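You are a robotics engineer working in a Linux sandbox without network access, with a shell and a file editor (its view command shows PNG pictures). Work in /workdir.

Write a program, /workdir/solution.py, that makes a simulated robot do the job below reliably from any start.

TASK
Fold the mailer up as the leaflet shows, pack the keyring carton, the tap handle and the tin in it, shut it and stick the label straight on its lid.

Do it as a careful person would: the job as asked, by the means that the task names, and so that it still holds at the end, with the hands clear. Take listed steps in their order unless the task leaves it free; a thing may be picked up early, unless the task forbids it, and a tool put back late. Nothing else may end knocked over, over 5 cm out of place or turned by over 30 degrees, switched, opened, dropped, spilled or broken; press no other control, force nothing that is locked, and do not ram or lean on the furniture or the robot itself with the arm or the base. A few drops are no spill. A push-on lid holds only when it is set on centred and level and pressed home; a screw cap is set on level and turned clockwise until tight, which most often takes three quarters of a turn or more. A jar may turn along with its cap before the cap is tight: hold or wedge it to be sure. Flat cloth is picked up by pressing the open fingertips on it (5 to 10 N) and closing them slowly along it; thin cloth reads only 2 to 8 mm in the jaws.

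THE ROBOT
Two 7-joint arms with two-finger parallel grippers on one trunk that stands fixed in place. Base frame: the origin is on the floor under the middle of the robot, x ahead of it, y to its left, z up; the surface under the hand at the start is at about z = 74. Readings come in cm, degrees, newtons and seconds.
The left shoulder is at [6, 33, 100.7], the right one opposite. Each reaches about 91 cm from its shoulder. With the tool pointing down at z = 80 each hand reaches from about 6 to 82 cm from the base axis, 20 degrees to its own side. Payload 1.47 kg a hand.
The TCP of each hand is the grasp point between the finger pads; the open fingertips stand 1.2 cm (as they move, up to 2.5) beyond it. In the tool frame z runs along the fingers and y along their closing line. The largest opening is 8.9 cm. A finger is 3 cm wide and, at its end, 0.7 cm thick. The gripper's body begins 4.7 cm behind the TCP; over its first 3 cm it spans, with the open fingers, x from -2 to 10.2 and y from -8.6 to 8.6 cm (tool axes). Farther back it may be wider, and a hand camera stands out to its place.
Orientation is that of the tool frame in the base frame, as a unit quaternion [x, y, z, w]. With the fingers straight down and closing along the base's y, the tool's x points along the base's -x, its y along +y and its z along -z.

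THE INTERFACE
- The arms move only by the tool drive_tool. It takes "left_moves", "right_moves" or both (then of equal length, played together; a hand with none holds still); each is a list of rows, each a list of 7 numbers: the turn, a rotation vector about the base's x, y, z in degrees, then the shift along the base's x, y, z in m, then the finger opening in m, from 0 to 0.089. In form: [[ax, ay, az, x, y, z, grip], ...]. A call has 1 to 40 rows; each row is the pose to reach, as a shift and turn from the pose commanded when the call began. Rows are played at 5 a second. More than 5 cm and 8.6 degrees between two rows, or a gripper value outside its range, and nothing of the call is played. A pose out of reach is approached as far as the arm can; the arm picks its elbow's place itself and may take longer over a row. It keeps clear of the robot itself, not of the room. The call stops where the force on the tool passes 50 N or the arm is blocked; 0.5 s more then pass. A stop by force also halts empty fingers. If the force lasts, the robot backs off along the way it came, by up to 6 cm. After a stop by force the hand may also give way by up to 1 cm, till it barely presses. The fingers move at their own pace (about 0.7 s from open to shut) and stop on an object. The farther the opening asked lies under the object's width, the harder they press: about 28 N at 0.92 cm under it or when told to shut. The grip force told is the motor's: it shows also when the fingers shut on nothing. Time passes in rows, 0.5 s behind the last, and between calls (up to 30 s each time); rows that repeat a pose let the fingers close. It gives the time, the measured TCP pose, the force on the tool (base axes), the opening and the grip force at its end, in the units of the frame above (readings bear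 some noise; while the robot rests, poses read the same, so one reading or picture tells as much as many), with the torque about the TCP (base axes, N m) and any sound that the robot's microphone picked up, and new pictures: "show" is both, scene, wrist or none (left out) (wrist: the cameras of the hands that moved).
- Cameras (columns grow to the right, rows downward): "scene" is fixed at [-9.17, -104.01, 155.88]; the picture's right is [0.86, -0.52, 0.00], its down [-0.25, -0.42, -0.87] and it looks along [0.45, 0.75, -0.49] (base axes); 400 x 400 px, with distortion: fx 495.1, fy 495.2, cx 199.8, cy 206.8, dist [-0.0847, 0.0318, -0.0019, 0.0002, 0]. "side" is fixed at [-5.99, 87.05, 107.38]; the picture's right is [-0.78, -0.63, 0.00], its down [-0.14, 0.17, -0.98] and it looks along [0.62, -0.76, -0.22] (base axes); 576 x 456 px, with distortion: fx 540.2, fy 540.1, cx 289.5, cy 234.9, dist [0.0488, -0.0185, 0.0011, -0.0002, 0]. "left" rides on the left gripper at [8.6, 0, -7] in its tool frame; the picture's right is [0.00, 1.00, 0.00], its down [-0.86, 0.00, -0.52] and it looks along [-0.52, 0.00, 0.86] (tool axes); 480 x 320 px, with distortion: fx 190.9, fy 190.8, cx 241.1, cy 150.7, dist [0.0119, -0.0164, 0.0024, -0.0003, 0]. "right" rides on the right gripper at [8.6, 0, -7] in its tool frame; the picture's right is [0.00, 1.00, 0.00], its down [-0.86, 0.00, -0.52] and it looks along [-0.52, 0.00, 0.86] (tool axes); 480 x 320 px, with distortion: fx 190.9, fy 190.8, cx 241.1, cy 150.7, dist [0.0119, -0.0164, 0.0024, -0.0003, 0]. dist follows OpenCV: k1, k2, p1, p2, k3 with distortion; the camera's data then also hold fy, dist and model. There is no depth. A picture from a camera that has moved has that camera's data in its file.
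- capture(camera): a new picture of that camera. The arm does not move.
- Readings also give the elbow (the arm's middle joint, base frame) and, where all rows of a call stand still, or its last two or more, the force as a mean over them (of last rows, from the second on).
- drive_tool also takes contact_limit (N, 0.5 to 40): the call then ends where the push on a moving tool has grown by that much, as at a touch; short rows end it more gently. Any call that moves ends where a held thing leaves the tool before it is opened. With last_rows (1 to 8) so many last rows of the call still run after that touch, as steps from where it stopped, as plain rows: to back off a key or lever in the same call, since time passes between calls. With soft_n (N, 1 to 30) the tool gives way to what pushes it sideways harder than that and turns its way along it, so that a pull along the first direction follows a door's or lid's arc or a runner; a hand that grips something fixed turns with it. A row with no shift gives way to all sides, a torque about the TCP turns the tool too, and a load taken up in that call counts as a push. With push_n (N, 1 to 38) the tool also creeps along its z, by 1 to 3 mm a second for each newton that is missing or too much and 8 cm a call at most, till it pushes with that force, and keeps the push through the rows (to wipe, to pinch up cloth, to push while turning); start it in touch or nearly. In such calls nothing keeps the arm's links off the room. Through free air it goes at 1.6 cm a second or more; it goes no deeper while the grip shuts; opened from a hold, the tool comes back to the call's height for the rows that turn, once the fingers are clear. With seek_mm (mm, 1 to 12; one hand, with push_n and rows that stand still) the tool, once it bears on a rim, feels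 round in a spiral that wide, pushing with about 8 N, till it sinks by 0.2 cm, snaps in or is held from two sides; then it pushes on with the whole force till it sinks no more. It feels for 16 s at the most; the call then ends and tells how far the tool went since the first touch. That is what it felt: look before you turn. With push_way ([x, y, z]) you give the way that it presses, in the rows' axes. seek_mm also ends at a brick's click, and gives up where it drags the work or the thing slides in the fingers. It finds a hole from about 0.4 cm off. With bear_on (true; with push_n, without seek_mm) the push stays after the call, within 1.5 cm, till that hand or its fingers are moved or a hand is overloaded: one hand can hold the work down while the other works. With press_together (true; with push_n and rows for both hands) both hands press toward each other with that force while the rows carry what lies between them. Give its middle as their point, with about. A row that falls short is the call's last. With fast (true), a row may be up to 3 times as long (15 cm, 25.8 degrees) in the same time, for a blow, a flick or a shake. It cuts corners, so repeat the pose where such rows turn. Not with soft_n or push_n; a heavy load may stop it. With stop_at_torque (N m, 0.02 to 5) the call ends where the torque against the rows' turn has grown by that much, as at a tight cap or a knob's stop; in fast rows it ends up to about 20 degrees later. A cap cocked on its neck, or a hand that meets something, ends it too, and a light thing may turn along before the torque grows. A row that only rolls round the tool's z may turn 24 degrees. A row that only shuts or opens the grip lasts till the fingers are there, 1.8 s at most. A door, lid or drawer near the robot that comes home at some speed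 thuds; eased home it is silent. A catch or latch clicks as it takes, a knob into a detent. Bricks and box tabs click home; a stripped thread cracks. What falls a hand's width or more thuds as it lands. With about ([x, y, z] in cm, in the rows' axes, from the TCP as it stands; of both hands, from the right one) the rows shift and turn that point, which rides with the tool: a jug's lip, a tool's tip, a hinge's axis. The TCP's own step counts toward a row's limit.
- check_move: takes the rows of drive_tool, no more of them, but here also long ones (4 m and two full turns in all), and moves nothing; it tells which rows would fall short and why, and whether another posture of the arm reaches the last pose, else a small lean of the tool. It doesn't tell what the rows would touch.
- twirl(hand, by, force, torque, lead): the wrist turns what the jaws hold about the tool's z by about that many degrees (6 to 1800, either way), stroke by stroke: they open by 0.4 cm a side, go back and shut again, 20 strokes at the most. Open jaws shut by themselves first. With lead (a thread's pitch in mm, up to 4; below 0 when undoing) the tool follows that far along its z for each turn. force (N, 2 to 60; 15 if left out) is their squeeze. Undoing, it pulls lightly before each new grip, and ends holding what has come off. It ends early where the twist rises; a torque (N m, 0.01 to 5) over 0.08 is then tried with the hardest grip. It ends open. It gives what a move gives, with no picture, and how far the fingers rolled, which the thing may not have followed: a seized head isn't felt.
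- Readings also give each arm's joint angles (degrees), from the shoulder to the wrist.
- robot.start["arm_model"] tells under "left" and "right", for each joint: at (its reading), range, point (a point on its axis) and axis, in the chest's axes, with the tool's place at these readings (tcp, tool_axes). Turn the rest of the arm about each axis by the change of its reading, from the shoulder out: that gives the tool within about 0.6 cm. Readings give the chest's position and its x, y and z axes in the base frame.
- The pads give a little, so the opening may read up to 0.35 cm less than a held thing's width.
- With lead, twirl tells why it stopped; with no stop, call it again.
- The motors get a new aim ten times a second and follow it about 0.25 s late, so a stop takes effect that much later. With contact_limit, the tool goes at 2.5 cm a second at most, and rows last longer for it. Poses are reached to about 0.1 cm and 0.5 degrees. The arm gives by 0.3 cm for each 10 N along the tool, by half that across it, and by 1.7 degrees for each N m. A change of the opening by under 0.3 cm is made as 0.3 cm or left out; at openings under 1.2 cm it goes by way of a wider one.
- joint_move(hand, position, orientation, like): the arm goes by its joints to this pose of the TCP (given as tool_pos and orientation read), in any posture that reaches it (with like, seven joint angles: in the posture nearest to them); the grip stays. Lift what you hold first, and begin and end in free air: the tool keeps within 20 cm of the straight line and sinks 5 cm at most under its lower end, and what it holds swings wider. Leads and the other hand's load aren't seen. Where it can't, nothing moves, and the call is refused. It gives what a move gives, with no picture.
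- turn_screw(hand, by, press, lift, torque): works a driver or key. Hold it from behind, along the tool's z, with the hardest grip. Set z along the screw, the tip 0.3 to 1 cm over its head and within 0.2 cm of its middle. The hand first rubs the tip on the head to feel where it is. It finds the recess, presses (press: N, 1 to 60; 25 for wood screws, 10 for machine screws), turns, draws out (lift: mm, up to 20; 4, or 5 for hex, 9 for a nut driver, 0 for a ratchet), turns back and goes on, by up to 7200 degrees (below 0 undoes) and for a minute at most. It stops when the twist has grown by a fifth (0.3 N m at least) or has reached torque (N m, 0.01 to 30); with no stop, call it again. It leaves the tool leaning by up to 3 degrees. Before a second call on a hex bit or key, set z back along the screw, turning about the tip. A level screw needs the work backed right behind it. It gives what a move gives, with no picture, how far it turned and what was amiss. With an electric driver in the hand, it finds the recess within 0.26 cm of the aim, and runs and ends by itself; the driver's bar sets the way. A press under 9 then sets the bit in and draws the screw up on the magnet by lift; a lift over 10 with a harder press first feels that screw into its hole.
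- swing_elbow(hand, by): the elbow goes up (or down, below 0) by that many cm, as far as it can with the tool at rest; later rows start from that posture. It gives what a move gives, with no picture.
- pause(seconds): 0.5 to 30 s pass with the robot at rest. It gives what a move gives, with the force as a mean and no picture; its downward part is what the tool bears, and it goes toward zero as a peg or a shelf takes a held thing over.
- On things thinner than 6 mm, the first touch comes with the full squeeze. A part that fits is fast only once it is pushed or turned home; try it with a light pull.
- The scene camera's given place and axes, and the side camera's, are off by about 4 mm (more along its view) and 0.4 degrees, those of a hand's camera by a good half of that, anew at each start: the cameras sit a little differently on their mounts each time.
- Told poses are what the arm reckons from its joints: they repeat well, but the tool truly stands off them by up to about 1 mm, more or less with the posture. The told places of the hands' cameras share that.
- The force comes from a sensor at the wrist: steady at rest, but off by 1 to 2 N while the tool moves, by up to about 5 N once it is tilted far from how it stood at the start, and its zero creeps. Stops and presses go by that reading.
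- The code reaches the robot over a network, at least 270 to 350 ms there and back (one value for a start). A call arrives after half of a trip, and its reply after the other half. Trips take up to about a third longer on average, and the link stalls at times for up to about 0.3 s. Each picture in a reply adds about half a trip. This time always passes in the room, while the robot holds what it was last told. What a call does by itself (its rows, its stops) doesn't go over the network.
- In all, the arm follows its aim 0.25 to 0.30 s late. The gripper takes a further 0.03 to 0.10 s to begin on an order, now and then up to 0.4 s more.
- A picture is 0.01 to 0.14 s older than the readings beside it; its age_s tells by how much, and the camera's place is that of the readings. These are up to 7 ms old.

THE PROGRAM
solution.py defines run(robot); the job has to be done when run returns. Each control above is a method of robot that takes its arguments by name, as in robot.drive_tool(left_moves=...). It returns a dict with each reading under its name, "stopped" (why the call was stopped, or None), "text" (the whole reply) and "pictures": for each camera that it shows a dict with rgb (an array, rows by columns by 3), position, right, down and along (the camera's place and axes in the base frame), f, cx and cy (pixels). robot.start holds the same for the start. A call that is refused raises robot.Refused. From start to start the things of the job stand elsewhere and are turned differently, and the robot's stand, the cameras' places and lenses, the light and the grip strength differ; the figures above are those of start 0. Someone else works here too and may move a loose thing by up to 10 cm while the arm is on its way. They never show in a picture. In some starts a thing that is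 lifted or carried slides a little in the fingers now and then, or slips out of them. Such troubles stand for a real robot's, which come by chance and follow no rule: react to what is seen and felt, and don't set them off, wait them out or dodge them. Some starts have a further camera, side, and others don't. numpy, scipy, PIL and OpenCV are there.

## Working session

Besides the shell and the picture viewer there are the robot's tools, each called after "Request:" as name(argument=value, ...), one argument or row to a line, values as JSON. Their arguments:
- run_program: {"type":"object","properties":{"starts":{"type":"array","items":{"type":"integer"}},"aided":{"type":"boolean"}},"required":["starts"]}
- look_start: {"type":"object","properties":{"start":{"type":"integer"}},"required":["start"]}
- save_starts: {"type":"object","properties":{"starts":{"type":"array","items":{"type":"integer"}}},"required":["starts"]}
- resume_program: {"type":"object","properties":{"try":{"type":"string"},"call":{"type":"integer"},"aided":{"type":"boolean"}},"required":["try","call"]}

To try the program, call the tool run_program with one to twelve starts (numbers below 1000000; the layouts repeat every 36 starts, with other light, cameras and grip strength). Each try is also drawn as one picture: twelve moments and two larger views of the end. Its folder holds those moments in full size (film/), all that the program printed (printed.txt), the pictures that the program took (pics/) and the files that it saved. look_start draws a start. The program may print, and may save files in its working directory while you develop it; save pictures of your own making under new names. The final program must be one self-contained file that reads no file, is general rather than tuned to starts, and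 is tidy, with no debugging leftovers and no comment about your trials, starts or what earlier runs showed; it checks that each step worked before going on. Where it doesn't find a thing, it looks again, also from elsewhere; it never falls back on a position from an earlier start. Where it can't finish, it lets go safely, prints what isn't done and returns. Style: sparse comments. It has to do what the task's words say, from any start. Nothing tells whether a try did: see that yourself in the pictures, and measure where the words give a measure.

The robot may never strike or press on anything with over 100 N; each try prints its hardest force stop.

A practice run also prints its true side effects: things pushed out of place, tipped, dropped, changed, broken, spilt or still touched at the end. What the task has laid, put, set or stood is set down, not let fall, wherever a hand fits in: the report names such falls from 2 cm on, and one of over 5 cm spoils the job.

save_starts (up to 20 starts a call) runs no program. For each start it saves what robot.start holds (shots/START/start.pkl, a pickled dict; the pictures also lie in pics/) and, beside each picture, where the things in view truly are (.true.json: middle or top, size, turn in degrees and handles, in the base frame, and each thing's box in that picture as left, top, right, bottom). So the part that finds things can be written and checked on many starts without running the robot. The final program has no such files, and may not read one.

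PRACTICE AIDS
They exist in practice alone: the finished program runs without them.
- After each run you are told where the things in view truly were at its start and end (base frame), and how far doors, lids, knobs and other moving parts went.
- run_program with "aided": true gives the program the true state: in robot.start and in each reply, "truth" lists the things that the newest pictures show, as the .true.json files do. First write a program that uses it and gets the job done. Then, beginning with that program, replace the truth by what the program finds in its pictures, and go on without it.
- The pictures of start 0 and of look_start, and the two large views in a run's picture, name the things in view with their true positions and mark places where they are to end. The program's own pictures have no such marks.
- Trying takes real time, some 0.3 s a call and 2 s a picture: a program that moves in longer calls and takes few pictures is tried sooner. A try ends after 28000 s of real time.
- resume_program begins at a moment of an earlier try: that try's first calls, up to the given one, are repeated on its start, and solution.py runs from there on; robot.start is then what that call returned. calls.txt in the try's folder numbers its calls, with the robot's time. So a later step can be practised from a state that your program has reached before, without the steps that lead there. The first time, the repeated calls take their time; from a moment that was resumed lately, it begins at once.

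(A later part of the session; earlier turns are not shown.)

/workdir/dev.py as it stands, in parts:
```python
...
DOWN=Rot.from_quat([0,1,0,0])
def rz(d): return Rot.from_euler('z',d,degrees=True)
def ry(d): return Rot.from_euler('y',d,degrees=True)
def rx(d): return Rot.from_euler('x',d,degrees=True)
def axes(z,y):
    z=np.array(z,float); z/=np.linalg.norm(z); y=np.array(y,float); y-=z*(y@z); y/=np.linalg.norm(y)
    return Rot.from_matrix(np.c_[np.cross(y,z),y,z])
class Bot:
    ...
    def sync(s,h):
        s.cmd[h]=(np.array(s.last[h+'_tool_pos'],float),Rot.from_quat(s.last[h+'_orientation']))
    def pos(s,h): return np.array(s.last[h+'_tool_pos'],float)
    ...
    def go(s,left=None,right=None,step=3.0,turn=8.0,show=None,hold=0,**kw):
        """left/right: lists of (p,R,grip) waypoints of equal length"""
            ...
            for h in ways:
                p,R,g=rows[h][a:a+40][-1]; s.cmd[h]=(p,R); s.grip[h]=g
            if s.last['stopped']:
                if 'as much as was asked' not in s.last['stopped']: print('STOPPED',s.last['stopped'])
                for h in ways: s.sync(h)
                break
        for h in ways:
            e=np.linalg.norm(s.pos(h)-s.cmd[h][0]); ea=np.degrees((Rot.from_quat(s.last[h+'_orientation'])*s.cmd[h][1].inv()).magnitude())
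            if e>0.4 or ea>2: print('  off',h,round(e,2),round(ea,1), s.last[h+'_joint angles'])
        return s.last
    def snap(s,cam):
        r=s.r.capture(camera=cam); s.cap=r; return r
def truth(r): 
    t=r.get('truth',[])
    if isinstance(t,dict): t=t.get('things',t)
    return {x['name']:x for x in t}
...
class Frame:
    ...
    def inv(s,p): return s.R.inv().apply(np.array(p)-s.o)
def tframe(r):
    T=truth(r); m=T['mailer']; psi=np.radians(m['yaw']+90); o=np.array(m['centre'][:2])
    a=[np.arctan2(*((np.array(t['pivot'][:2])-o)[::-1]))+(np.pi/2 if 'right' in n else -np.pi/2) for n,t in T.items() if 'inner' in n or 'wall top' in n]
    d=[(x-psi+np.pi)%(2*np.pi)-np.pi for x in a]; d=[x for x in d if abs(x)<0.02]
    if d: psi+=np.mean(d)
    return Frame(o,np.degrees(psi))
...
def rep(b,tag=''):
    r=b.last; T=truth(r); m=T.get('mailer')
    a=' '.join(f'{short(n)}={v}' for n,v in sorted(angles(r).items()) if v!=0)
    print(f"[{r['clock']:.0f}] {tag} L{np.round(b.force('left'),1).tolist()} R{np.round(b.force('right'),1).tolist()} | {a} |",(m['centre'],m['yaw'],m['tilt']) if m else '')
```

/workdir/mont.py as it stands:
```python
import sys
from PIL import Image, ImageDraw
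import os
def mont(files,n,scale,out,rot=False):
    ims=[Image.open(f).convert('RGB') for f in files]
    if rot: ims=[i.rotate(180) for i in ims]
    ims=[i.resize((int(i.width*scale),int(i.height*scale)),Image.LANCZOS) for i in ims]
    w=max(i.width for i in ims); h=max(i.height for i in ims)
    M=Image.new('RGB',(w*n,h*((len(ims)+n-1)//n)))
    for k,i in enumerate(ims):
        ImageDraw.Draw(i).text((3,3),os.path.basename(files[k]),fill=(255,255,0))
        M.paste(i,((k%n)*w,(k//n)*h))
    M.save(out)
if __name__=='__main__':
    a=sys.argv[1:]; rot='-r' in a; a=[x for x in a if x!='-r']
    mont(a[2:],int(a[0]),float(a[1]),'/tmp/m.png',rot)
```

```bash
cd /workdir
cat > solution.py <<'E'
import sys; sys.path.insert(0,'/workdir')
from dev import *
def run(robot):
    b=Bot(robot); F=tframe(robot.start)
    def tip(u,v,w,R,g=0,L=2.45,x=0):
        R=F.R*R
        return (F.p(u,v,w)-R.apply([x,0,L]),R,g)
    RL=ry(15)*rz(180)*DOWN; RR=ry(-45)*DOWN
    def arc(a):
        c,s=np.cos(np.radians(a)),np.sin(np.radians(a))
        if a<=45: u,w=-5.15-6.85*c-0.14*s+1.06,0.14+6.85*s-0.14*c-1.06
        else: u,w=-5.15-5.35*c-0.14*s,0.14+5.35*s-0.14*c
        if a>135: 
            return tip(u,-2.5,w,RR,x=1.5)
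        return tip(u,-2.5,w,RR,x=-1.5)
    b.go(left=[(None,rz(90)*DOWN,None),tip(-3,0,12,RL,8.9,1.2)],right=[tip(-18,-10,25,RR),tip(-18,-2.5,5,RR)],hold=2)
    b.go(left=tip(-3,0,1.0,RL,8.9,1.2),right=tip(-14.5,-2.5,-1.5,RR,x=-1.5)); rep(b,'above')
    b.go(left=(None,None,None),hold=12,push_n=12,push_way=[0,0,-1],bear_on=True); rep(b,'pressed')
    b.go(right=tip(-11.2,-2.5,-1.5,RR,x=-1.5),hold=2,show='wrist'); rep(b,'under')
    def away(a):
        p,R,g=arc(a); return (p+F.R.apply([-3,0,-0.5]),R,g)
    prev=0
    for a in (5,10,20,30,45,60,75,90):
        b.go(right=[arc(x) for x in np.arange(prev,a+.1,5)],step=0.5,hold=3); rep(b,f'at {a}'); prev=a
        if a in (20,45,60,90):
            lo=max(0,a-60)
            b.go(right=[arc(x) for x in np.arange(a,lo-.1,-5)],step=0.5,hold=3); rep(b,f'  released {a}'); prev=lo
    robot.pause(seconds=20); b.go(right=(None,None,None)); rep(b,'later')
    b.sync('left'); b.go(left=[tip(-3,0,2,RL,8.9,1.2),tip(3.5,0,2,RL,8.9,1.2),tip(3.5,0,1,RL,8.9,1.2)])
    b.go(left=(None,None,None),hold=12,push_n=12,push_way=[0,0,-1],bear_on=True); rep(b,'pressed')
    for a in (90,105,120,135):
        b.go(right=[arc(x) for x in np.arange(prev,a+.1,5)],step=0.5,hold=3); rep(b,f'at {a}'); prev=a
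        lo=a-70
        b.go(right=[arc(x) for x in np.arange(a,lo-.1,-5)],step=0.5,hold=3); rep(b,f'  released {a}'); prev=lo
    robot.pause(seconds=30); b.go(right=(None,None,None)); rep(b,'later')
    robot.pause(seconds=30); b.go(right=(None,None,None)); rep(b,'later')
    b.snap('side')
E
```

```text
(no output)
```

Request:
run_program(
  starts=[24],
  aided=true,
)

```text
start 24: the program ran to its end; ended at 192 s after 33 calls; force stops 0; side effects: so box is still touched; picture: runs/010_start24/film.png
truly, at the start (base frame, cm): mailer middle [46.1, 0.5, 74.1], turned -88.0 degrees; keyring carton middle [74.3, 19.4, 74.8], turned -31.0 degrees; mailer inside top [46.5, 0.5, 74.3], turned -88.0 degrees; tap handle middle [49.0, 35.2, 74.9], turned 17.0 degrees; tin middle [56.3, 21.4, 74.9], turned 36.0 degrees; label middle [60.1, -34.8, 81.6], turned -126.0 degrees; mailer right wall top middle [46.7, -16.0, 74.1], turned to -0.0 degrees (shut 90.0, open 0.0); mailer right inner wall middle [46.9, -19.6, 74.1], turned to -0.0 degrees (shut 90.0, open 0.0); mailer right outer wall middle [46.6, -12.2, 74.1], turned to -0.0 degrees (shut 90.0, open 0.0); mailer right front ear middle [38.1, -11.1, 74.1], turned to -0.0 degrees (shut 90.0, open 0.0); mailer right back ear middle [54.9, -10.4, 74.1], turned to 0.0 degrees (shut 90.0, open 0.0); mailer left inner wall middle [45.3, 20.6, 74.1], turned to -0.0 degrees (shut 90.0, open 0.0); mailer left wall top middle [45.4, 17.0, 74.1], turned to -0.0 degrees (shut 90.0, open 0.0); mailer left outer wall middle [45.6, 13.2, 74.1], turned to -0.0 degrees (shut 90.0, open 0.0); mailer left front ear middle [37.2, 11.4, 74.1], turned to -0.0 degrees (shut 90.0, open 0.0); mailer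 front wall middle [37.6, 0.2, 74.1], turned to -0.0 degrees (shut 90.0, open 0.0)
truly, at the end (base frame, cm): mailer middle [46.4, 0.3, 74.1], turned -88.0 degrees; keyring carton middle [74.3, 19.4, 74.8], turned -31.0 degrees; mailer inside top [46.8, 0.3, 74.3], turned -88.0 degrees; tap handle middle [49.0, 35.2, 74.9], turned 17.0 degrees; tin middle [56.3, 21.4, 74.9], turned 36.0 degrees; label middle [60.1, -34.8, 81.6], turned -126.0 degrees; mailer back wall middle [55.0, 0.7, 74.1], turned to 0.0 degrees (shut 90.0, open 0.0); mailer front wall middle [37.9, 0.0, 74.2], turned to -0.0 degrees (shut 90.0, open 0.0); mailer left back ear middle [54.3, 11.9, 74.2], turned to 0.0 degrees (shut 90.0, open 0.0); mailer right back ear middle [55.3, -10.6, 74.2], turned to 0.0 degrees (shut 90.0, open 0.0); mailer right front ear middle [38.5, -11.3, 74.2], turned to 0.0 degrees (shut 90.0, open 0.0); mailer left outer wall middle [45.9, 13.1, 74.2], turned to 0.0 degrees (shut 90.0, open 0.0); mailer right outer wall middle [46.9, -12.4, 74.2], turned to 0.0 degrees (shut 90.0, open 0.0); mailer lid middle [63.3, 1.0, 74.2], turned to -0.0 degrees (shut 90.0, open 0.0); mailer left front ear middle [37.6, 11.2, 74.2], turned to 0.0 degrees (shut 90.0, open 0.0); mailer left wall top middle [45.7, 16.8, 74.2], turned to -0.0 degrees (shut 90.0, open 0.0)
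truly, parts that move: mailer right wall top turns from 90 (shut) to 0 (open) degrees: -0 at the start, -0 to -0 on the way, -0 at the end; mailer right inner wall turns from 90 (shut) to 0 (open) degrees: -0 at the start, -0 to -0 on the way, -0 at the end; mailer right outer wall turns from 90 (shut) to 0 (open) degrees: -0 at the start, -0 to 0.1 on the way, 0 at the end; mailer right front ear turns from 90 (shut) to 0 (open) degrees: -0 at the start, -0 to -0 on the way, 0 at the end; mailer right back ear turns from 90 (shut) to 0 (open) degrees: 0 at the start, 0 to 0 on the way, 0 at the end; mailer left inner wall turns from 90 (shut) to 0 (open) degrees: -0 at the start, -0 to -0 on the way, -0 at the end; mailer left wall top turns from 90 (shut) to 0 (open) degrees: -0 at the start, -0 to -0 on the way, -0 at the end; mailer left outer wall turns from 90 (shut) to 0 (open) degrees: -0 at the start, -0 to 0.2 on the way, 0 at the end
1, 36.1, -44.1]
[41] at 60 L[-1.9, 0.8, 11.3] R[-0.2, -0.1, -0.4] |  | ([46.2, 0.4, 74.1], -88.0, 0)
  off right 3.47 0.2 [62.1, 10.0, 1.8, 150.1, -96.8, 39.1, -28.6]
[47]   released 60 L[-2.3, 0.8, 11.7] R[-0.2, -0.1, -0.1] |  | ([46.2, 0.4, 74.1], -88.0, 0)
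  off right 3.41 0.2 [57.6, 0.3, -1.0, 149.2, -89.5, 35.1, -45.8]
[53] at 75 L[-2.3, 0.8, 11.5] R[-0.2, -0.3, 0.0] |  | ([46.2, 0.4, 74.1], -88.0, 0)
  off right 3.52 0.2 [56.4, 1.0, -1.9, 147.8, -90.3, 34.0, -47.0]
[55] at 90 L[-2.3, 0.8, 11.6] R[-0.5, -0.2, -0.2] |  | ([46.2, 0.4, 74.1], -88.0, 0)
  off right 3.46 0.2 [59.9, 3.2, 2.4, 151.3, -91.3, 37.9, -37.4]
[60]   released 90 L[-2.2, 0.8, 11.5] R[-0.3, -0.1, -0.3] |  | ([46.2, 0.4, 74.1], -88.0, 0)
  off right 3.46 0.2 [59.9, 3.2, 2.4, 151.3, -91.3, 37.9, -37.4]
[82] later L[-1.9, 0.7, 11.4] R[-0.2, -0.2, -0.2] |  | ([46.3, 0.4, 74.1], -88.0, 0)
[87] pressed L[-3.3, 1.5, 12.1] R[-0.3, -0.2, -0.2] |  | ([46.3, 0.3, 74.1], -88.0, 0)
  off right 3.51 0.2 [55.5, 1.0, -1.0, 147.8, -90.3, 34.0, -47.0]
[92] at 90 L[-3.3, 1.3, 11.9] R[-0.3, -0.3, -0.3] |  | ([46.3, 0.3, 74.1], -88.0, 0)
  off right 3.48 0.2 [59.4, 5.0, 3.8, 151.3, -92.9, 38.5, -34.5]
[97]   released 90 L[-3.1, 1.2, 11.6] R[-0.2, -0.3, -0.2] |  | ([46.3, 0.3, 74.1], -88.0, 0)
  off right 3.52 0.2 [53.3, 2.6, -0.9, 146.1, -92.0, 32.9, -47.1]
[104] at 105 L[-2.7, 1.2, 11.7] R[-0.4, 0.0, -0.3] |  | ([46.4, 0.3, 74.1], -88.0, 0)
  off right 3.46 0.2 [57.5, 2.3, 4.3, 151.4, -90.7, 37.7, -38.8]
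[108]   released 105 L[-2.7, 1.2, 11.5] R[0.1, -0.3, -0.1] |  | ([46.4, 0.3, 74.1], -88.0, 0)
  off right 3.45 0.2 [51.3, 5.0, -0.7, 144.3, -94.4, 32.0, -46.1]
[114] at 120 L[-2.6, 1.2, 11.6] R[-0.1, -0.4, -0.3] |  | ([46.4, 0.3, 74.1], -88.0, 0)
  off right 3.49 0.2 [55.5, 0.6, 4.4, 150.8, -89.4, 36.7, -42.5]
[118]   released 120 L[-2.4, 1.3, 11.3] R[0.0, -0.4, -0.3] |  | ([46.4, 0.3, 74.1], -88.0, 0)
  off right 3.45 0.2 [49.5, 7.5, -0.3, 142.5, -97.0, 31.4, -44.5]
[123] at 135 L[-2.4, 1.1, 11.3] R[-0.2, -0.4, -0.2] |  | ([46.4, 0.3, 74.1], -88.0, 0)
  off right 3.49 0.2 [53.5, 0.0, 4.5, 150.1, -89.1, 35.8, -44.8]
[128]   released 135 L[-2.4, 1.1, 11.5] R[-0.1, -0.3, 0.0] |  | ([46.4, 0.3, 74.1], -88.0, 0)
  off right 3.48 0.2 [53.5, 0.0, 4.5, 150.1, -89.1, 35.8, -44.8]
[160] later L[-1.9, 0.9, 11.3] R[-0.3, -0.3, -0.1] |  | ([46.4, 0.3, 74.1], -88.0, 0)
  off right 3.48 0.2 [53.5, 0.0, 4.5, 150.1, -89.1, 35.8, -44.8]
[192] later L[-1.5, 1.0, 10.9] R[0.0, -0.3, 0.0] |  | ([46.4, 0.3, 74.1], -88.0, 0)
```

```bash
cd /workdir; head -12 runs/010_start24/printed.txt | cut -c1-400; python3 mont.py 2 1 runs/010_start24/film/0{1,3}* $(ls runs/010_start24/pics/*side.png | tail -1)
```

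```text
  off left 2.75 0.2 [29.1, 27.9, 9.1, 109.7, 6.6, 54.7, 35.4]
  off right 3.49 0.2 [62.1, 9.1, 8.3, 152.6, -92.5, 42.3, -26.5]
[7] above L[-0.4, 0.0, 0.5] R[-0.2, 0.1, 0.0] |  | ([46.1, 0.5, 74.1], -88.0, 0)
[11] pressed L[-2.4, 0.8, 11.7] R[-0.2, 0.1, -0.2] |  | ([46.2, 0.4, 74.1], -88.0, 0)
  off right 3.5 0.2 [58.9, 10.8, 5.6, 150.1, -97.3, 40.0, -27.6]
[12] under L[-2.4, 0.7, 11.8] R[-0.3, -0.1, -0.1] |  | ([46.2, 0.4, 74.1], -88.0, 0)
  off right 3.46 0.2 [58.5, 8.8, 5.5, 150.5, -95.8, 39.5, -30.0]
[15] at 5 L[-2.2, 0.9, 11.5] R[-0.5, -0.1, -0.4] |  | ([46.2, 0.4, 74.1], -88.0, 0)
  off right 3.48 0.2 [58.3, 7.5, 5.5, 150.9, -94.8, 39.3, -31.5]
[17] at 10 L[-2.2, 1.0, 11.7] R[-0.3, -0.1, -0.1] |  | ([46.2, 0.4, 74.1], -88.0, 0)
  off right 3.47 0.2 [57.9, 5.1, 5.3, 151.3, -92.9, 38.7, -34.5]
[20] at 20 L[-2.1, 0.7, 11.6] R[-0.3, 0.0, -0.3] |  | ([46.2, 0.4, 74.1], -88.0, 0)
```

View /tmp/m.png

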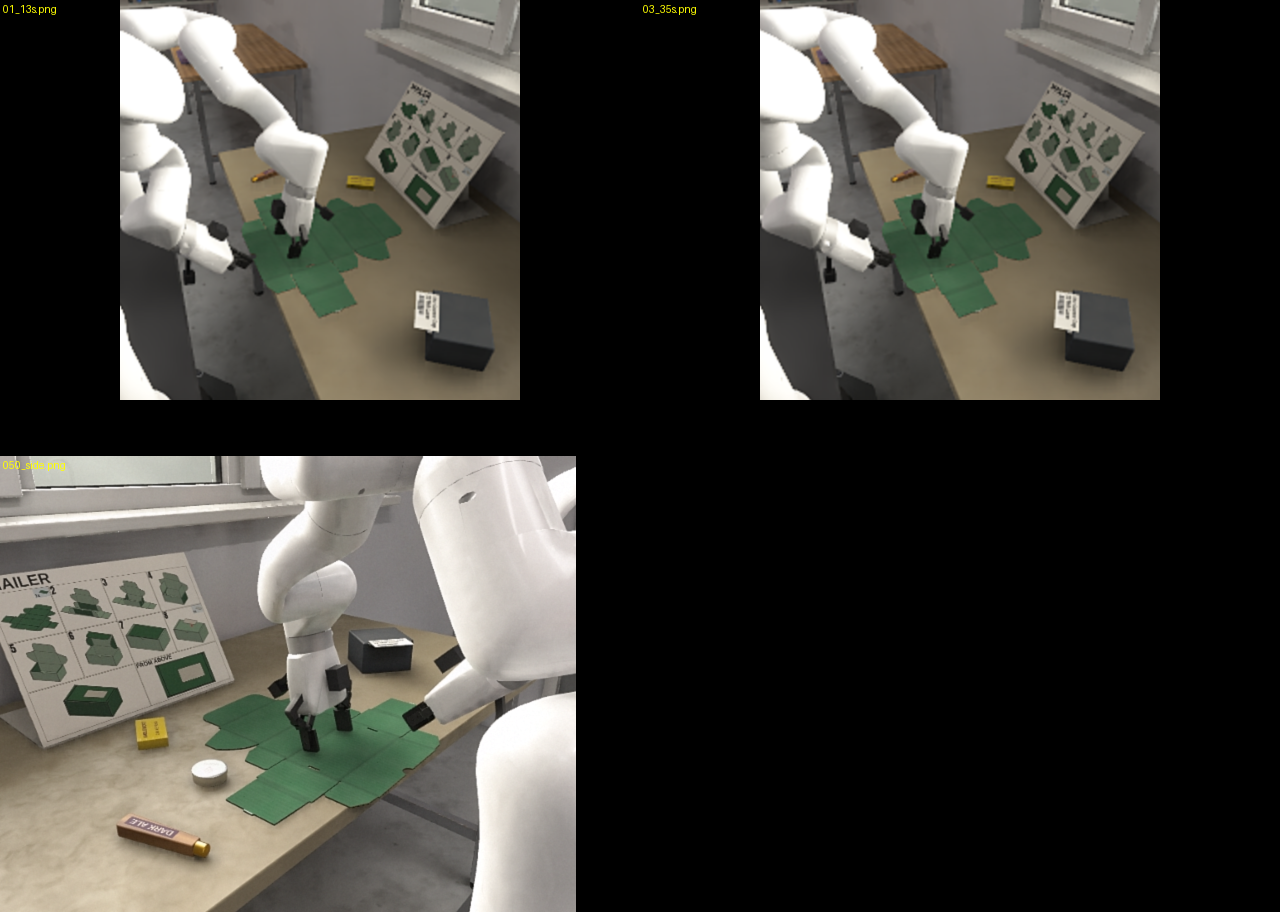

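```bash
cd /workdir; python3 - <<'E'
s=open('dev.py').read()
s=s.replace("""            if e>0.4 or ea>2: print('  off',h,round(e,2),round(ea,1), s.last[h+'_joint angles'])""",
"""            if 'push_n' in kw: s.sync(h)
            elif e>0.5 or ea>2.5:
                print('  off',h,round(e,2),round(ea,1), s.last[h+'_joint angles'],notes(s.last)); s.sync(h)""")
s+='''
def notes(r):
    return [l[:250] for l in r['text'].split('\\n') if not l.startswith(('left_','right_','clock','chest','left joints','right joints','truth'))]
'''
open('dev.py','w').write(s)
s=open('solution.py').read()
s=s.replace("    b.go(left=(None,None,None),hold=12,push_n=12,push_way=[0,0,-1],bear_on=True); rep(b,'pressed')\n    b.go(right=tip(-11.2","    b.go(left=tip(-3,0,1.0,RL,8.9,1.2),right=tip(-14.5,-2.5,-1.5,RR,x=-1.5)); rep(b,'above')\n    b.go(left=(None,None,None),hold=12,push_n=12,push_way=[0,0,-1],bear_on=True); rep(b,'pressed')\n    b.go(right=tip(-11.2")
open('solution.py','w').write(s)
E
```

```text
(no output)
```

Request:
run_program(
  starts=[24],
  aided=true,
)

```text
start 24: the program ran to its end; ended at 189 s after 34 calls; force stops 1, the hardest at 56 N; side effects: so box is still touched; picture: runs/011_start24/film.png
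truly, at the start (base frame, cm): mailer middle [46.1, 0.5, 74.1], turned -88.0 degrees; keyring carton middle [74.3, 19.4, 74.8], turned -31.0 degrees; mailer inside top [46.5, 0.5, 74.3], turned -88.0 degrees; tap handle middle [49.0, 35.2, 74.9], turned 17.0 degrees; tin middle [56.3, 21.4, 74.9], turned 36.0 degrees; label middle [60.1, -34.8, 81.6], turned -126.0 degrees; mailer right wall top middle [46.7, -16.0, 74.1], turned to -0.0 degrees (shut 90.0, open 0.0); mailer right inner wall middle [46.9, -19.6, 74.1], turned to -0.0 degrees (shut 90.0, open 0.0); mailer right outer wall middle [46.6, -12.2, 74.1], turned to -0.0 degrees (shut 90.0, open 0.0); mailer right front ear middle [38.1, -11.1, 74.1], turned to -0.0 degrees (shut 90.0, open 0.0); mailer right back ear middle [54.9, -10.4, 74.1], turned to 0.0 degrees (shut 90.0, open 0.0); mailer left inner wall middle [45.3, 20.6, 74.1], turned to -0.0 degrees (shut 90.0, open 0.0); mailer left wall top middle [45.4, 17.0, 74.1], turned to -0.0 degrees (shut 90.0, open 0.0); mailer left outer wall middle [45.6, 13.2, 74.1], turned to -0.0 degrees (shut 90.0, open 0.0); mailer left front ear middle [37.2, 11.4, 74.1], turned to -0.0 degrees (shut 90.0, open 0.0); mailer front wall middle [37.6, 0.2, 74.1], turned to -0.0 degrees (shut 90.0, open 0.0)
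truly, at the end (base frame, cm): mailer middle [48.0, 0.3, 74.1], turned -87.0 degrees; keyring carton middle [74.3, 19.4, 74.8], turned -31.0 degrees; mailer inside top [48.4, 0.4, 74.3], turned -87.0 degrees; tap handle middle [49.0, 35.2, 74.9], turned 17.0 degrees; tin middle [56.3, 21.4, 74.9], turned 36.0 degrees; label middle [60.1, -34.8, 81.6], turned -126.0 degrees; mailer front wall middle [41.2, 0.0, 77.1], turned to 59.6 degrees (shut 90.0, open 0.0); mailer back wall middle [56.6, 0.8, 74.1], turned to 0.0 degrees (shut 90.0, open 0.0); mailer right front ear middle [41.9, -11.3, 77.0], turned to 1.1 degrees (shut 90.0, open 0.0); mailer left back ear middle [55.8, 12.1, 74.2], turned to 0.2 degrees (shut 90.0, open 0.0); mailer left outer wall middle [47.3, 13.1, 74.2], turned to 0.0 degrees (shut 90.0, open 0.0); mailer right back ear middle [57.1, -10.4, 74.2], turned to 0.0 degrees (shut 90.0, open 0.0); mailer right outer wall middle [48.8, -12.4, 74.2], turned to 0.0 degrees (shut 90.0, open 0.0); mailer left front ear middle [40.6, 11.2, 77.0], turned to 0.9 degrees (shut 90.0, open 0.0); mailer lid middle [65.0, 1.3, 74.1], turned to -0.0 degrees (shut 90.0, open 0.0); mailer left wall top middle [47.1, 16.8, 74.2], turned to -0.0 degrees (shut 90.0, open 0.0)
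truly, parts that move: mailer right wall top turns from 90 (shut) to 0 (open) degrees: -0 at the start, -0 to -0 on the way, -0 at the end; mailer right inner wall turns from 90 (shut) to 0 (open) degrees: -0 at the start, -0 to -0 on the way, -0 at the end; mailer right outer wall turns from 90 (shut) to 0 (open) degrees: -0 at the start, -0 to 0.1 on the way, 0 at the end; mailer right front ear turns from 90 (shut) to 0 (open) degrees: -0 at the start, -0 to 1.9 on the way, 1.1 at the end; mailer right back ear turns from 90 (shut) to 0 (open) degrees: 0 at the start, 0 to 0 on the way, 0 at the end; mailer left inner wall turns from 90 (shut) to 0 (open) degrees: -0 at the start, -0 to -0 on the way, -0 at the end; mailer left wall top turns from 90 (shut) to 0 (open) degrees: -0 at the start, -0 to -0 on the way, -0 at the end; mailer left outer wall turns from 90 (shut) to 0 (open) degrees: -0 at the start, -0 to 0.4 on the way, 0 at the end
-0.2, 0.1, -0.2] |  | ([46.2, 0.4, 74.1], -88.0, 0)
  off right 1.63 2.1 [62.0, 15.3, 2.4, 147.8, -102.0, 41.3, -21.9] []
[22]   released 20 L[-1.6, 2.1, 12.9] R[-17.2, -7.4, 39.5] | BW=2 FW=-6 LFE=1 RFE=2 | ([46.2, 0.4, 74.3], -88.0, 2)
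STOPPED stopped in row 3 (right hand): the force on the tool passed its limit at 56 N (the readings are from after the stop); the commanded pose is now the measured one
[23] at 30 L[-0.3, 0.4, 0.2] R[-1.9, -0.7, 3.9] | FW=-2 LFE=1 RFE=1 | ([46.5, 0.4, 74.2], -88.0, 0)
[27] at 45 L[-0.1, 0.2, 0.5] R[-0.5, -0.1, -0.3] | FW=-1 LFE=1 RFE=1 | ([46.6, 0.4, 74.2], -88.0, 0)
[32]   released 45 L[-0.3, 0.1, -0.1] R[-0.5, -0.1, -0.2] | LFE=1 RFE=1 | ([46.6, 0.4, 74.2], -88.0, 0)
[38] at 60 L[2.9, 0.3, 5.0] R[-3.3, 0.2, -2.3] | BW=4 FW=38 LFE=1 RFE=1 | ([47.5, 0.4, 74.5], -87.0, 4)
[44]   released 60 L[0.0, 0.7, 0.1] R[-0.4, -0.3, -0.3] | FW=16 LFE=1 RFE=1 | ([47.3, 0.5, 74.2], -87.0, 0)
[50] at 75 L[6.4, 0.5, 3.5] R[-6.0, 0.1, -1.5] | BW=1 FW=50 LFE=1 RFE=1 | ([48.2, 0.6, 74.3], -87.0, 1)
[52] at 90 L[7.3, 0.9, 2.9] R[-6.4, 0.1, -0.1] | FW=67 LFE=1 RFE=1 | ([47.9, 0.5, 74.1], -87.0, 0)
[57]   released 90 L[-0.5, -0.2, -0.2] R[0.0, -0.1, 0.0] | FW=33 LFE=1 RFE=1 | ([47.8, 0.5, 74.2], -87.0, 0)
[79] later L[-0.4, -0.3, 0.0] R[0.0, -0.3, -0.2] | FW=33 LFE=1 RFE=1 | ([47.8, 0.5, 74.2], -87.0, 0)
[84] pressed L[-3.0, 1.1, 12.2] R[0.0, -0.2, -0.2] | FW=33 LFE=1 RFE=1 | ([47.9, 0.4, 74.1], -87.0, 0)
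[89] at 90 L[-0.8, 0.7, 10.8] R[-3.7, 0.0, 0.0] | FW=68 LFE=1 RFE=1 | ([48.0, 0.4, 74.2], -87.0, 0)
[94]   released 90 L[-1.2, 1.6, 11.5] R[-0.3, -0.3, -0.4] | FW=36 LFE=1 RFE=1 | ([48.0, 0.4, 74.1], -87.0, 0)
[100] at 105 L[-0.7, 1.2, 11.2] R[-4.0, 0.1, 0.9] | FW=81 LFE=1 RFE=1 | ([48.0, 0.4, 74.1], -87.0, 0)
[105]   released 105 L[-0.7, 1.1, 11.3] R[-0.2, -0.5, -0.2] | FW=42 LFE=1 RFE=1 | ([48.0, 0.4, 74.1], -87.0, 0)
[111] at 120 L[-0.5, 1.1, 11.2] R[-3.6, -0.3, 1.7] | FW=97 LFE=1 RFE=1 | ([48.0, 0.4, 74.1], -87.0, 0)
[115]   released 120 L[-0.6, 1.3, 11.2] R[0.0, -0.5, -0.1] | FW=50 LFE=1 RFE=1 | ([48.0, 0.4, 74.1], -87.0, 0)
[120] at 135 L[-1.8, 1.8, 13.1] R[-3.3, -0.8, 2.8] | FW=114 LFE=1 RFE=1 | ([48.0, 0.4, 74.1], -87.0, 0)
[125]   released 135 L[-1.1, 1.3, 11.5] R[-0.2, -0.4, -0.3] | FW=60 LFE=1 RFE=1 | ([48.0, 0.3, 74.1], -87.0, 0)
[157] later L[-1.0, 1.1, 11.5] R[-0.2, -0.3, -0.1] | FW=60 LFE=1 RFE=1 | ([48.0, 0.3, 74.1], -87.0, 0)
[188] later L[-0.6, 1.3, 11.1] R[-0.3, -0.3, -0.1] | FW=60 LFE=1 RFE=1 | ([48.0, 0.3, 74.1], -87.0, 0)
```

```bash
cd /workdir; d=$(ls -d runs/* | tail -1); head -20 $d/printed.txt | cut -c1-600
```

```text
  off left 2.82 0.2 [29.2, 27.7, 9.1, 109.7, 6.4, 54.7, 35.7] ["right hand out of reach, approached as far as the arm can: row 3 (row 3: the arm would meet the robot's body; short by 1.5 cm and 0.0 degrees)"]
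  off right 3.48 0.5 [62.2, 9.3, 8.4, 152.5, -92.2, 42.6, -27.0] ["right hand out of reach, approached as far as the arm can: row 3 (row 3: the arm would meet the robot's body; short by 1.5 cm and 0.0 degrees)"]
[7] above L[-0.1, 0.2, 0.7] R[-0.3, -0.2, 0.1] |  | ([46.1, 0.5, 74.1], -88.0, 0)
  off left 1.33 0.2 [29.2, 29.3, 9.0, 110.1, 6.3, 52.7, 35.5] ["right hand out of reach, approached as far as the arm can: row 1 (row 1: the arm would meet the robot's body; short by 1.7 cm and 0.0 degrees)"]
  off right 3.49 0.3 [62.2, 9.3, 8.4, 152.4, -92.3, 42.5, -27.0] ["right hand out of reach, approached as far as the arm can: row 1 (row 1: the arm would meet the robot's body; short by 1.7 cm and 0.0 degrees)"]
[8] above L[0.1, 0.1, 0.4] R[-0.1, 0.0, 0.0] |  | ([46.1, 0.5, 74.1], -88.0, 0)
[12] pressed L[-2.2, 0.7, 12.2] R[-0.1, 0.1, -0.3] |  | ([46.2, 0.4, 74.1], -88.0, 0)
  off right 5.51 0.4 [62.2, 9.3, 8.4, 152.4, -92.3, 42.5, -27.0] ["right hand out of reach, approached as far as the arm can: row 1 (row 1: the arm would meet the robot's body; short by 2.7 cm and 0.0 degrees)"]
[13] under L[-2.0, 0.8, 12.1] R[-0.2, 0.0, 0.0] |  | ([46.2, 0.4, 74.1], -88.0, 0)
  off right 5.19 0.4 [62.2, 9.3, 8.4, 152.4, -92.3, 42.5, -27.0] ["right hand out of reach, approached as far as the arm can: row 1 (row 1: the arm would meet the robot's body; short by 0.5 cm and 0.0 degrees)"]
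[14] at 5 L[-2.2, 0.8, 12.1] R[-0.1, -0.1, -0.2] |  | ([46.2, 0.4, 74.1], -88.0, 0)
  off right 5.02 0.4 [62.2, 9.3, 8.4, 152.4, -92.3, 42.5, -27.0] ["right hand out of reach, approached as far as the arm can: row 1 (row 1: the arm would meet the robot's body; short by 0.5 cm and 0.0 degrees)"]
[15] at 10 L[-2.0, 0.7, 12.2] R[-0.2, 0.0, -0.2] |  | ([46.2, 0.4, 74.1], -88.0, 0)
  off right 5.05 0.4 [62.2, 9.3, 8.4, 152.4, -92.3, 42.5, -27.0] ["right hand out of reach, approached as far as the arm can: row 1 (row 1: the arm would meet the robot's body; short by 0.4 cm and 0.0 degrees)"]
[16] at 20 L[-2.0, 0.8, 12.1] R[-0.2, 0.1, -0.2] |  | ([46.2, 0.4, 74.1], -88.0, 0)
  off right 1.63 2.1 [62.0, 15.3, 2.4, 147.8, -102.0, 41.3, -21.9] []
[22]   released 20 L[-1.6, 2.1, 12.9] R[-17.2, -7.4, 39.5] | BW=2 FW=-6 LFE=1 RFE=2 | ([46.2, 0.4, 74.3], -88.0, 2)
STOPPED stopped in row 3 (right hand): the force on the tool passed its limit at 56 N (the readings are from after the stop); the commanded pose is now the measured one
[23] at 30 L[-0.3, 0.4, 0.2] R[-1.9, -0.7, 3.9] | FW=-2 LFE=1 RFE=1 | ([46.5, 0.4, 74.2], -88.0, 0)
[27] at 45 L[-0.1, 0.2, 0.5] R[-0.5, -0.1, -0.3] | FW=-1 LFE=1 RFE=1 | ([46.6, 0.4, 74.2], -88.0, 0)
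```

```bash
cd /workdir
cat > solution.py <<'E'
import sys; sys.path.insert(0,'/workdir')
from dev import *
def run(robot):
    b=Bot(robot); F=tframe(robot.start)
    def tip(u,v,w,R,g=0,L=2.45,x=0):
        R=F.R*R
        return (F.p(u,v,w)-R.apply([x,0,L]),R,g)
    RR=ry(-25)*DOWN
    def arc(a):
        c,s=np.cos(np.radians(a)),np.sin(np.radians(a))
        u,w=-5.15-4.0*c-0.14*s,0.14+4.0*s-0.14*c
        n=np.array([s,0,c])
        # lowest corner along the wall normal touches
        d=[(RR.apply([x,0,0])@n) for x in (-1.5,1.5)]
        o=np.array([u,-2.5,w])-n*max(d)+np.array([-c,0,s])*(1.0 if a<150 else 1.0)
        return tip(*o,RR)
    prev=50
    b.go(right=arc(prev))
    for a,wait in ((114,0),(114,30),(135,0),(150,0),(165,0),(175,0),(180,0),(180,30)):
        b.go(right=[arc(x) for x in np.arange(prev,a+.1,(a-prev)/10)],step=0.7,hold=3); rep(b,f'at {a}'); prev=a
        if wait: robot.pause(seconds=wait); b.go(right=(None,None,None),hold=3); rep(b,'   waited')
        lo=a*0.45
        b.go(right=[arc(x) for x in np.linspace(a,lo,10)],step=1,hold=3); rep(b,f'  released {a}'); prev=lo
    b.snap('side')
E
tail -8 runs/011_start24/calls.txt
```

```text
27 115.2 s drive_tool
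28 120.2 s drive_tool
29 124.7 s drive_tool
30 155.6 s pause
31 156.6 s drive_tool
32 187.5 s pause
33 188.5 s drive_tool
34 188.9 s capture
```

Request:
resume_program(
  try="runs/011_start24",
  call=29,
  aided=true,
)

```text
start 24: the program ran to its end; ended at 264 s after 22 calls; force stops 3, the hardest at 56 N; side effects: so box is still touched; picture: runs/012_start24/film.png
truly, at the start (base frame, cm): mailer middle [46.1, 0.5, 74.1], turned -88.0 degrees; keyring carton middle [74.3, 19.4, 74.8], turned -31.0 degrees; mailer inside top [46.5, 0.5, 74.3], turned -88.0 degrees; tap handle middle [49.0, 35.2, 74.9], turned 17.0 degrees; tin middle [56.3, 21.4, 74.9], turned 36.0 degrees; label middle [60.1, -34.8, 81.6], turned -126.0 degrees; mailer right wall top middle [46.7, -16.0, 74.1], turned to -0.0 degrees (shut 90.0, open 0.0); mailer right inner wall middle [46.9, -19.6, 74.1], turned to -0.0 degrees (shut 90.0, open 0.0); mailer right outer wall middle [46.6, -12.2, 74.1], turned to -0.0 degrees (shut 90.0, open 0.0); mailer right front ear middle [38.1, -11.1, 74.1], turned to -0.0 degrees (shut 90.0, open 0.0); mailer right back ear middle [54.9, -10.4, 74.1], turned to 0.0 degrees (shut 90.0, open 0.0); mailer left inner wall middle [45.3, 20.6, 74.1], turned to -0.0 degrees (shut 90.0, open 0.0); mailer left wall top middle [45.4, 17.0, 74.1], turned to -0.0 degrees (shut 90.0, open 0.0); mailer left outer wall middle [45.6, 13.2, 74.1], turned to -0.0 degrees (shut 90.0, open 0.0); mailer left front ear middle [37.2, 11.4, 74.1], turned to -0.0 degrees (shut 90.0, open 0.0); mailer front wall middle [37.6, 0.2, 74.1], turned to -0.0 degrees (shut 90.0, open 0.0)
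truly, at the end (base frame, cm): mailer middle [54.0, 1.0, 74.1], turned -79.0 degrees; keyring carton middle [74.3, 19.4, 74.8], turned -31.0 degrees; mailer inside top [54.4, 1.1, 74.3], turned -79.0 degrees; tap handle middle [49.0, 35.2, 74.9], turned 17.0 degrees; tin middle [57.5, 21.7, 74.9], turned 39.0 degrees; label middle [60.1, -34.8, 81.6], turned -126.0 degrees; mailer front wall middle [48.8, 0.0, 77.5], turned to 87.8 degrees (shut 90.0, open 0.0); mailer left front ear middle [46.1, 10.9, 77.4], turned to -17.6 degrees (shut 90.0, open 0.0); mailer back wall middle [62.4, 2.6, 74.1], turned to -0.0 degrees (shut 90.0, open 0.0); mailer right front ear middle [50.2, -11.1, 77.4], turned to -17.6 degrees (shut 90.0, open 0.0); mailer left outer wall middle [51.6, 13.5, 74.2], turned to 0.0 degrees (shut 90.0, open 0.0); mailer right outer wall middle [56.3, -11.5, 74.2], turned to 0.1 degrees (shut 90.0, open 0.0); mailer left back ear middle [60.2, 13.6, 74.2], turned to 0.3 degrees (shut 90.0, open 0.0); mailer left wall top middle [51.0, 17.2, 74.2], turned to 0.0 degrees (shut 90.0, open 0.0); mailer right back ear middle [64.3, -8.5, 74.2], turned to 0.5 degrees (shut 90.0, open 0.0); mailer right wall top middle [57.0, -15.2, 74.2], turned to -0.1 degrees (shut 90.0, open 0.0)
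truly, parts that move: mailer right wall top turns from 90 (shut) to 0 (open) degrees: -0 at the start, -0.1 to -0 on the way, -0.1 at the end; mailer right inner wall turns from 90 (shut) to 0 (open) degrees: -0 at the start, -0 to -0 on the way, -0 at the end; mailer right outer wall turns from 90 (shut) to 0 (open) degrees: -0 at the start, -0 to 0.5 on the way, 0.1 at the end; mailer right front ear turns from 90 (shut) to 0 (open) degrees: -0 at the start, -37.7 to 1.9 on the way, -17.6 at the end; mailer right back ear turns from 90 (shut) to 0 (open) degrees: 0 at the start, 0 to 0.5 on the way, 0.5 at the end; mailer left inner wall turns from 90 (shut) to 0 (open) degrees: -0 at the start, -0 to -0 on the way, -0 at the end; mailer left wall top turns from 90 (shut) to 0 (open) degrees: -0 at the start, -0 to 0.1 on the way, 0 at the end; mailer left outer wall turns from 90 (shut) to 0 (open) degrees: -0 at the start, -0 to 0.7 on the way, 0 at the end
 11.4] R[-0.1, -0.2, -0.1] | FW=62 LFE=1 RFE=1 | ([48.0, 0.3, 74.1], -87.0, 0)
[137] at 114 L[-0.7, 1.0, 11.1] R[-2.6, 0.1, -0.3] | FW=113 LFE=1 RFE=1 | ([48.0, 0.3, 74.1], -87.0, 0)
[170]    waited L[-0.2, 1.0, 10.8] R[-1.9, -0.2, 0.2] | FW=113 LFE=1 RFE=1 | ([48.1, 0.3, 74.1], -87.0, 0)
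[173]   released 114 L[-0.1, 1.2, 12.4] R[-0.1, -0.1, -0.1] | FW=66 LFE=1 RFE=1 | ([48.1, 0.3, 74.1], -87.0, 0)
[179] at 135 L[0.0, 1.1, 12.2] R[-1.5, 0.6, 1.1] | FW=133 | ([48.1, 0.3, 74.1], -87.0, 0)
[182]   released 135 L[-0.1, 1.2, 12.1] R[-0.1, -0.2, -0.1] | FW=73 | ([48.1, 0.3, 74.1], -87.0, 0)
[188] at 150 L[1.4, 0.9, 11.2] R[-6.5, -1.5, 6.4] | FW=145 LFE=-22 LOW=1 RFE=-22 | ([48.3, 0.3, 74.1], -86.0, 0)
[192]   released 150 L[1.2, 1.0, 11.4] R[0.1, -0.1, 0.0] | FW=81 LFE=-8 LOW=1 RFE=-8 | ([48.3, 0.3, 74.1], -86.0, 0)
  off right 1.04 1.1 [42.3, 17.7, -5.4, 132.6, -58.4, 15.1, -90.4] ['stops so far: 1, the hardest at 56 N']
[198] at 165 L[3.6, 1.9, 11.9] R[-13.6, -5.8, 19.9] | FW=148 LFE=-33 LOW=1 RFE=-33 | ([48.5, 0.4, 74.1], -86.0, 0)
  off right 1.05 1.0 [46.1, 8.6, -3.7, 143.0, -57.4, 17.2, -87.2] ['stops so far: 1, the hardest at 56 N']
[202]   released 165 L[3.8, 2.0, 12.4] R[0.0, -0.1, -0.2] | FW=86 LFE=-15 LOW=1 RFE=-15 | ([48.6, 0.4, 74.1], -86.0, 0)
  off right 1.45 1.2 [43.6, 18.2, -6.9, 132.5, -58.8, 14.3, -89.7] ['stops so far: 1, the hardest at 56 N']
[208] at 175 L[6.5, 2.7, 12.7] R[-19.5, -10.1, 29.2] | FW=150 LFE=-38 LOW=1 RFE=-38 | ([48.7, 0.5, 74.1], -86.0, 0)
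STOPPED stopped in row 3 (right hand): the force on the tool passed its limit at 52 N (the readings are from after the stop); the commanded pose is now the measured one
[209]   released 175 L[0.5, -0.4, 3.0] R[-2.6, -0.2, 5.3] | FW=148 LFE=-35 RFE=-35 | ([49.0, 0.6, 74.1], -86.0, 0)
STOPPED stopped in row 30 (right hand): the force on the tool passed its limit at 50 N (the readings are from after the stop); the commanded pose is now the measured one
[216] at 180 L[0.3, 0.6, -0.1] R[-1.4, -0.6, 3.3] | FW=145 LFE=-27 RFE=-27 | ([49.7, 0.9, 74.1], -86.0, 0)
[221]   released 180 L[0.1, 0.6, 0.1] R[-0.1, -0.1, -0.3] | FW=88 LFE=-18 RFE=-18 | ([50.7, 0.9, 74.1], -85.0, 0)
[226] at 180 L[1.8, 1.6, 0.5] R[-1.8, -1.1, -0.7] | FW=90 LFE=-18 RFE=-18 | ([54.1, 1.1, 74.2], -78.0, 0)
[259]    waited L[2.2, 1.5, 0.4] R[-2.3, -1.1, -0.9] | FW=89 LFE=-18 RFE=-18 | ([54.1, 1.1, 74.2], -78.0, 0)
[264]   released 180 L[0.1, 0.4, 0.1] R[-0.1, -0.6, -0.2] | FW=88 LFE=-18 RFE=-18 | ([54.0, 1.0, 74.1], -79.0, 0)
```

```bash
cd /workdir
cat >> dev.py <<'E'
def reach(g): return float(np.interp(g,[0,3,6,7.5,8.9],[2.45,2.47,2.08,1.72,1.2]))
def tipw(F,uvw,R,g=0,at=(0,0)):
    """pose whose fingertip point (tool x,y = at) is at uvw; R in frame F"""
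    R=F.R*R
    return (F.p(*uvw)-R.apply([at[0],at[1],reach(g)]),R,g)
FING=np.array([[x,y*s,-z] for x in (-1.5,1.5) for s in (-1,1) for z in np.arange(0,4.01,0.1) for y in (0.4,)]+
              [[x,s*min(0.4+z,1.2),-z] for x in (-0.8,0.8) for s in (-1,1) for z in np.arange(0,4.01,0.1)])
def touch(hinge,out,a,R,r,L):
    """tip-centre position (frame coords) so that shut fingers touch the outer face of a panel at angle a, tip at radius r"""
    hinge=np.array(hinge,float); out=np.array(out,float); c,s=np.cos(np.radians(a)),np.sin(np.radians(a))
    rad=out*c+np.array([0,0,s]); n=-out*s+np.array([0,0,c])
    P=R.apply(FING); k=P@rad+r<=L
    if not k.any(): k=P@rad<=(P@rad).min()+0.05
    return hinge+rad*r-n*(0.14+(P[k]@n).max())
def low(R): return -R.apply(FING)[:,2].min()
E
cat > solution.py <<'E'
import sys; sys.path.insert(0,'/workdir')
from dev import *
def press(b,h,F,uv,R,n,g=8.9,at=(0,0)):
    b.go(**{h:[tipw(F,(*uv,0.8),R,g,at)]+[(None,None,None)]})
    b.go(**{h:(None,None,None)},hold=9,push_n=n,push_way=[0,0,-1],bear_on=True)
def flift(b,F,edge,out,R,L,amax,N,at):
    edge=np.array(edge,float); out=np.array(out,float)
    p=edge+out*0.6
    b.go(right=tipw(F,(*p[:2],0.5),R,0,at))
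    b.go(right=tipw(F,(*p[:2],-0.5),R,0,at),step=0.12,contact_limit=2,show='wrist')
    p0=b.pos('right')+[0,0,0.04]; print('table',round(p0[2]-74,2))
    way=F.R.apply(-out)
    rows=[(p0,None,None)]*7+[(p0+way*L*(1-np.cos(a))+[0,0,L*np.sin(a)],None,None) for a in np.radians(np.linspace(0,amax,11)[1:])]
    b.go(right=rows,push_n=N,push_way=way.tolist()); rep(b,'lifted'); print(F.inv(b.pos('right')).round(2))
    b.go(right=(b.pos('right')-way*(1.2+L*(1-np.cos(np.radians(amax)))),None,None),hold=1); rep(b,'let go')
def front(b,F):
    RL=rz(180)*DOWN; RR=ry(-10)*DOWN
    b.go(left=[(None,rz(90)*DOWN,None),tipw(F,(2.5,0,8),RL,8.9)],right=[tipw(F,(-15,-20,20),DOWN),tipw(F,(-15,-3,5),DOWN)])
    press(b,'left',F,(2.5,0),RL,25); rep(b,'held')
    flift(b,F,(-12,-3,0),(-1,0,0),DOWN,6.85,30,7,(-1.5,0))
    F=tframe(b.last); R=ry(-30)*DOWN
    P=[touch((-5.15,-3,0.14),(-1,0,0),a,R,5.8 if a<50 else 5.3,6.85) for a in range(0,141,5)]
    for p in P: p[2]=max(p[2],low(R)+0.1)
    b.go(right=[tipw(F,P[0]+[-2,0,0],R),tipw(F,P[1],R)]); rep(b,'under')
    for i in range(2,29,6): b.go(right=[tipw(F,p,R) for p in P[i:i+6]],hold=1); rep(b,f'to {min(140,5*i+25)}')
    b.go(right=[tipw(F,p,R) for p in P[::-2][:8]],hold=1); rep(b,'back')
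    for k in range(3):
        b.go(right=[tipw(F,p,R) for p in P[14::2]]+[tipw(F,p,R) for p in P[::-2][:8]],hold=1); rep(b,'again')
def lid(b,F):
    RL=ry(-15)*DOWN; RR=rz(-18)*rz(-180)*DOWN
    b.go(left=[(None,None,None),tipw(F,(2.5,1,8),RL,8.9)],right=[tipw(F,(15,-15,20),rz(-100)*DOWN),tipw(F,(22,-11,5),RR)])
    press(b,'left',F,(2.5,1),RL,15); rep(b,'held')
    flift(b,F,(20.3,-10.2,0),(0.95,-0.32,0),RR,15.5,30,5,(-1.5,0))
    b.snap('side')
def side(b,F):
    RL=rx(-15)*DOWN; RL=rx(-15)*rz(90)*DOWN; RR=rz(-90)*DOWN
    b.go(left=[(None,None,None),tipw(F,(0,3,8),RL,6)],right=[(None,None,None),tipw(F,(0,-25,5),RR)])
    press(b,'left',F,(0,2),RL,20,6); rep(b,'held')
    flift(b,F,(2.6,-23.4,0),(0,-1,0),RR,14,25,4,(1.5,0))
    F=tframe(b.last); R=rx(35)*rz(-90)*DOWN
    def pt(a,c):
        h=np.array([0,-9.33,0.14])+7.15*np.array([0,-np.cos(np.radians(a)),np.sin(np.radians(a))])
        p=touch(h,(0,-1,0),a+c,R,5.6,6.9); p[2]=max(p[2],low(R)+0.1); return tipw(F,p,R)
    b.go(right=[tipw(F,(0,-25.5,1.1),R),pt(5,0)]); rep(b,'under')
    for seg in ([(a,a/6) for a in range(10,61,5)],[(a,10+(a-60)) for a in range(65,91,5)],[(90,c) for c in range(50,91,10)],[(90,c) for c in range(100,131,10)]):
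        b.go(right=[pt(*x) for x in seg],hold=1); rep(b,f'to {seg[-1]}')
    b.snap('side')
    b.go(right=[pt(90,90),pt(70,70),pt(45,50),pt(30,30)],hold=1); rep(b,'let go')
    b.snap('side')
def label(b,F):
    T=truth(b.last)['label']; F=Frame(T['centre'],T['yaw']+90); F.o[2]=81.55
    R=axes([np.cos(np.radians(15)),0,-np.sin(np.radians(15))],[0,0,1])
    p,Rw,g=tipw(F,(-7,0,1.5),R,2)
    b.go(right=(None,None,2),left=([45,0,100],None,None))
    b.last=b.r.joint_move(hand='right',position=(p+[0,0,4]).tolist(),orientation=Rw.as_quat().tolist()); b.sync('right'); print(b.last['right_joint angles'])
    b.go(right=[tipw(F,(-6,0,0),R,2),tipw(F,(-1.2,0,-0.1),R,2)],show='wrist'); rep(b,'at')
    b.go(right=(None,None,0),hold=3); rep(b,'shut'); print(b.last['right_opening'])
    for d in (0.3,0.7,1.5,3):
        b.go(right=tipw(F,(-1.2-d,0,-0.1+d/2),R,0),step=0.3,hold=1); rep(b,f'pull {d}'); print(truth(b.last).get('label'))
    b.snap('right'); b.snap('scene')
    b.go(right=(None,None,3),hold=3,show='wrist'); print(truth(b.last).get('label'))
    b.go(right=(None,F.R*ry(30)*R,3),hold=3,show='both'); print(truth(b.last).get('label'))
def run(robot):
    b=Bot(robot); F=tframe(robot.start)
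    {54:front,50:side,46:lid,42:label}[round(F.o[0])](b,F)
E
```

```text
(no output)
```

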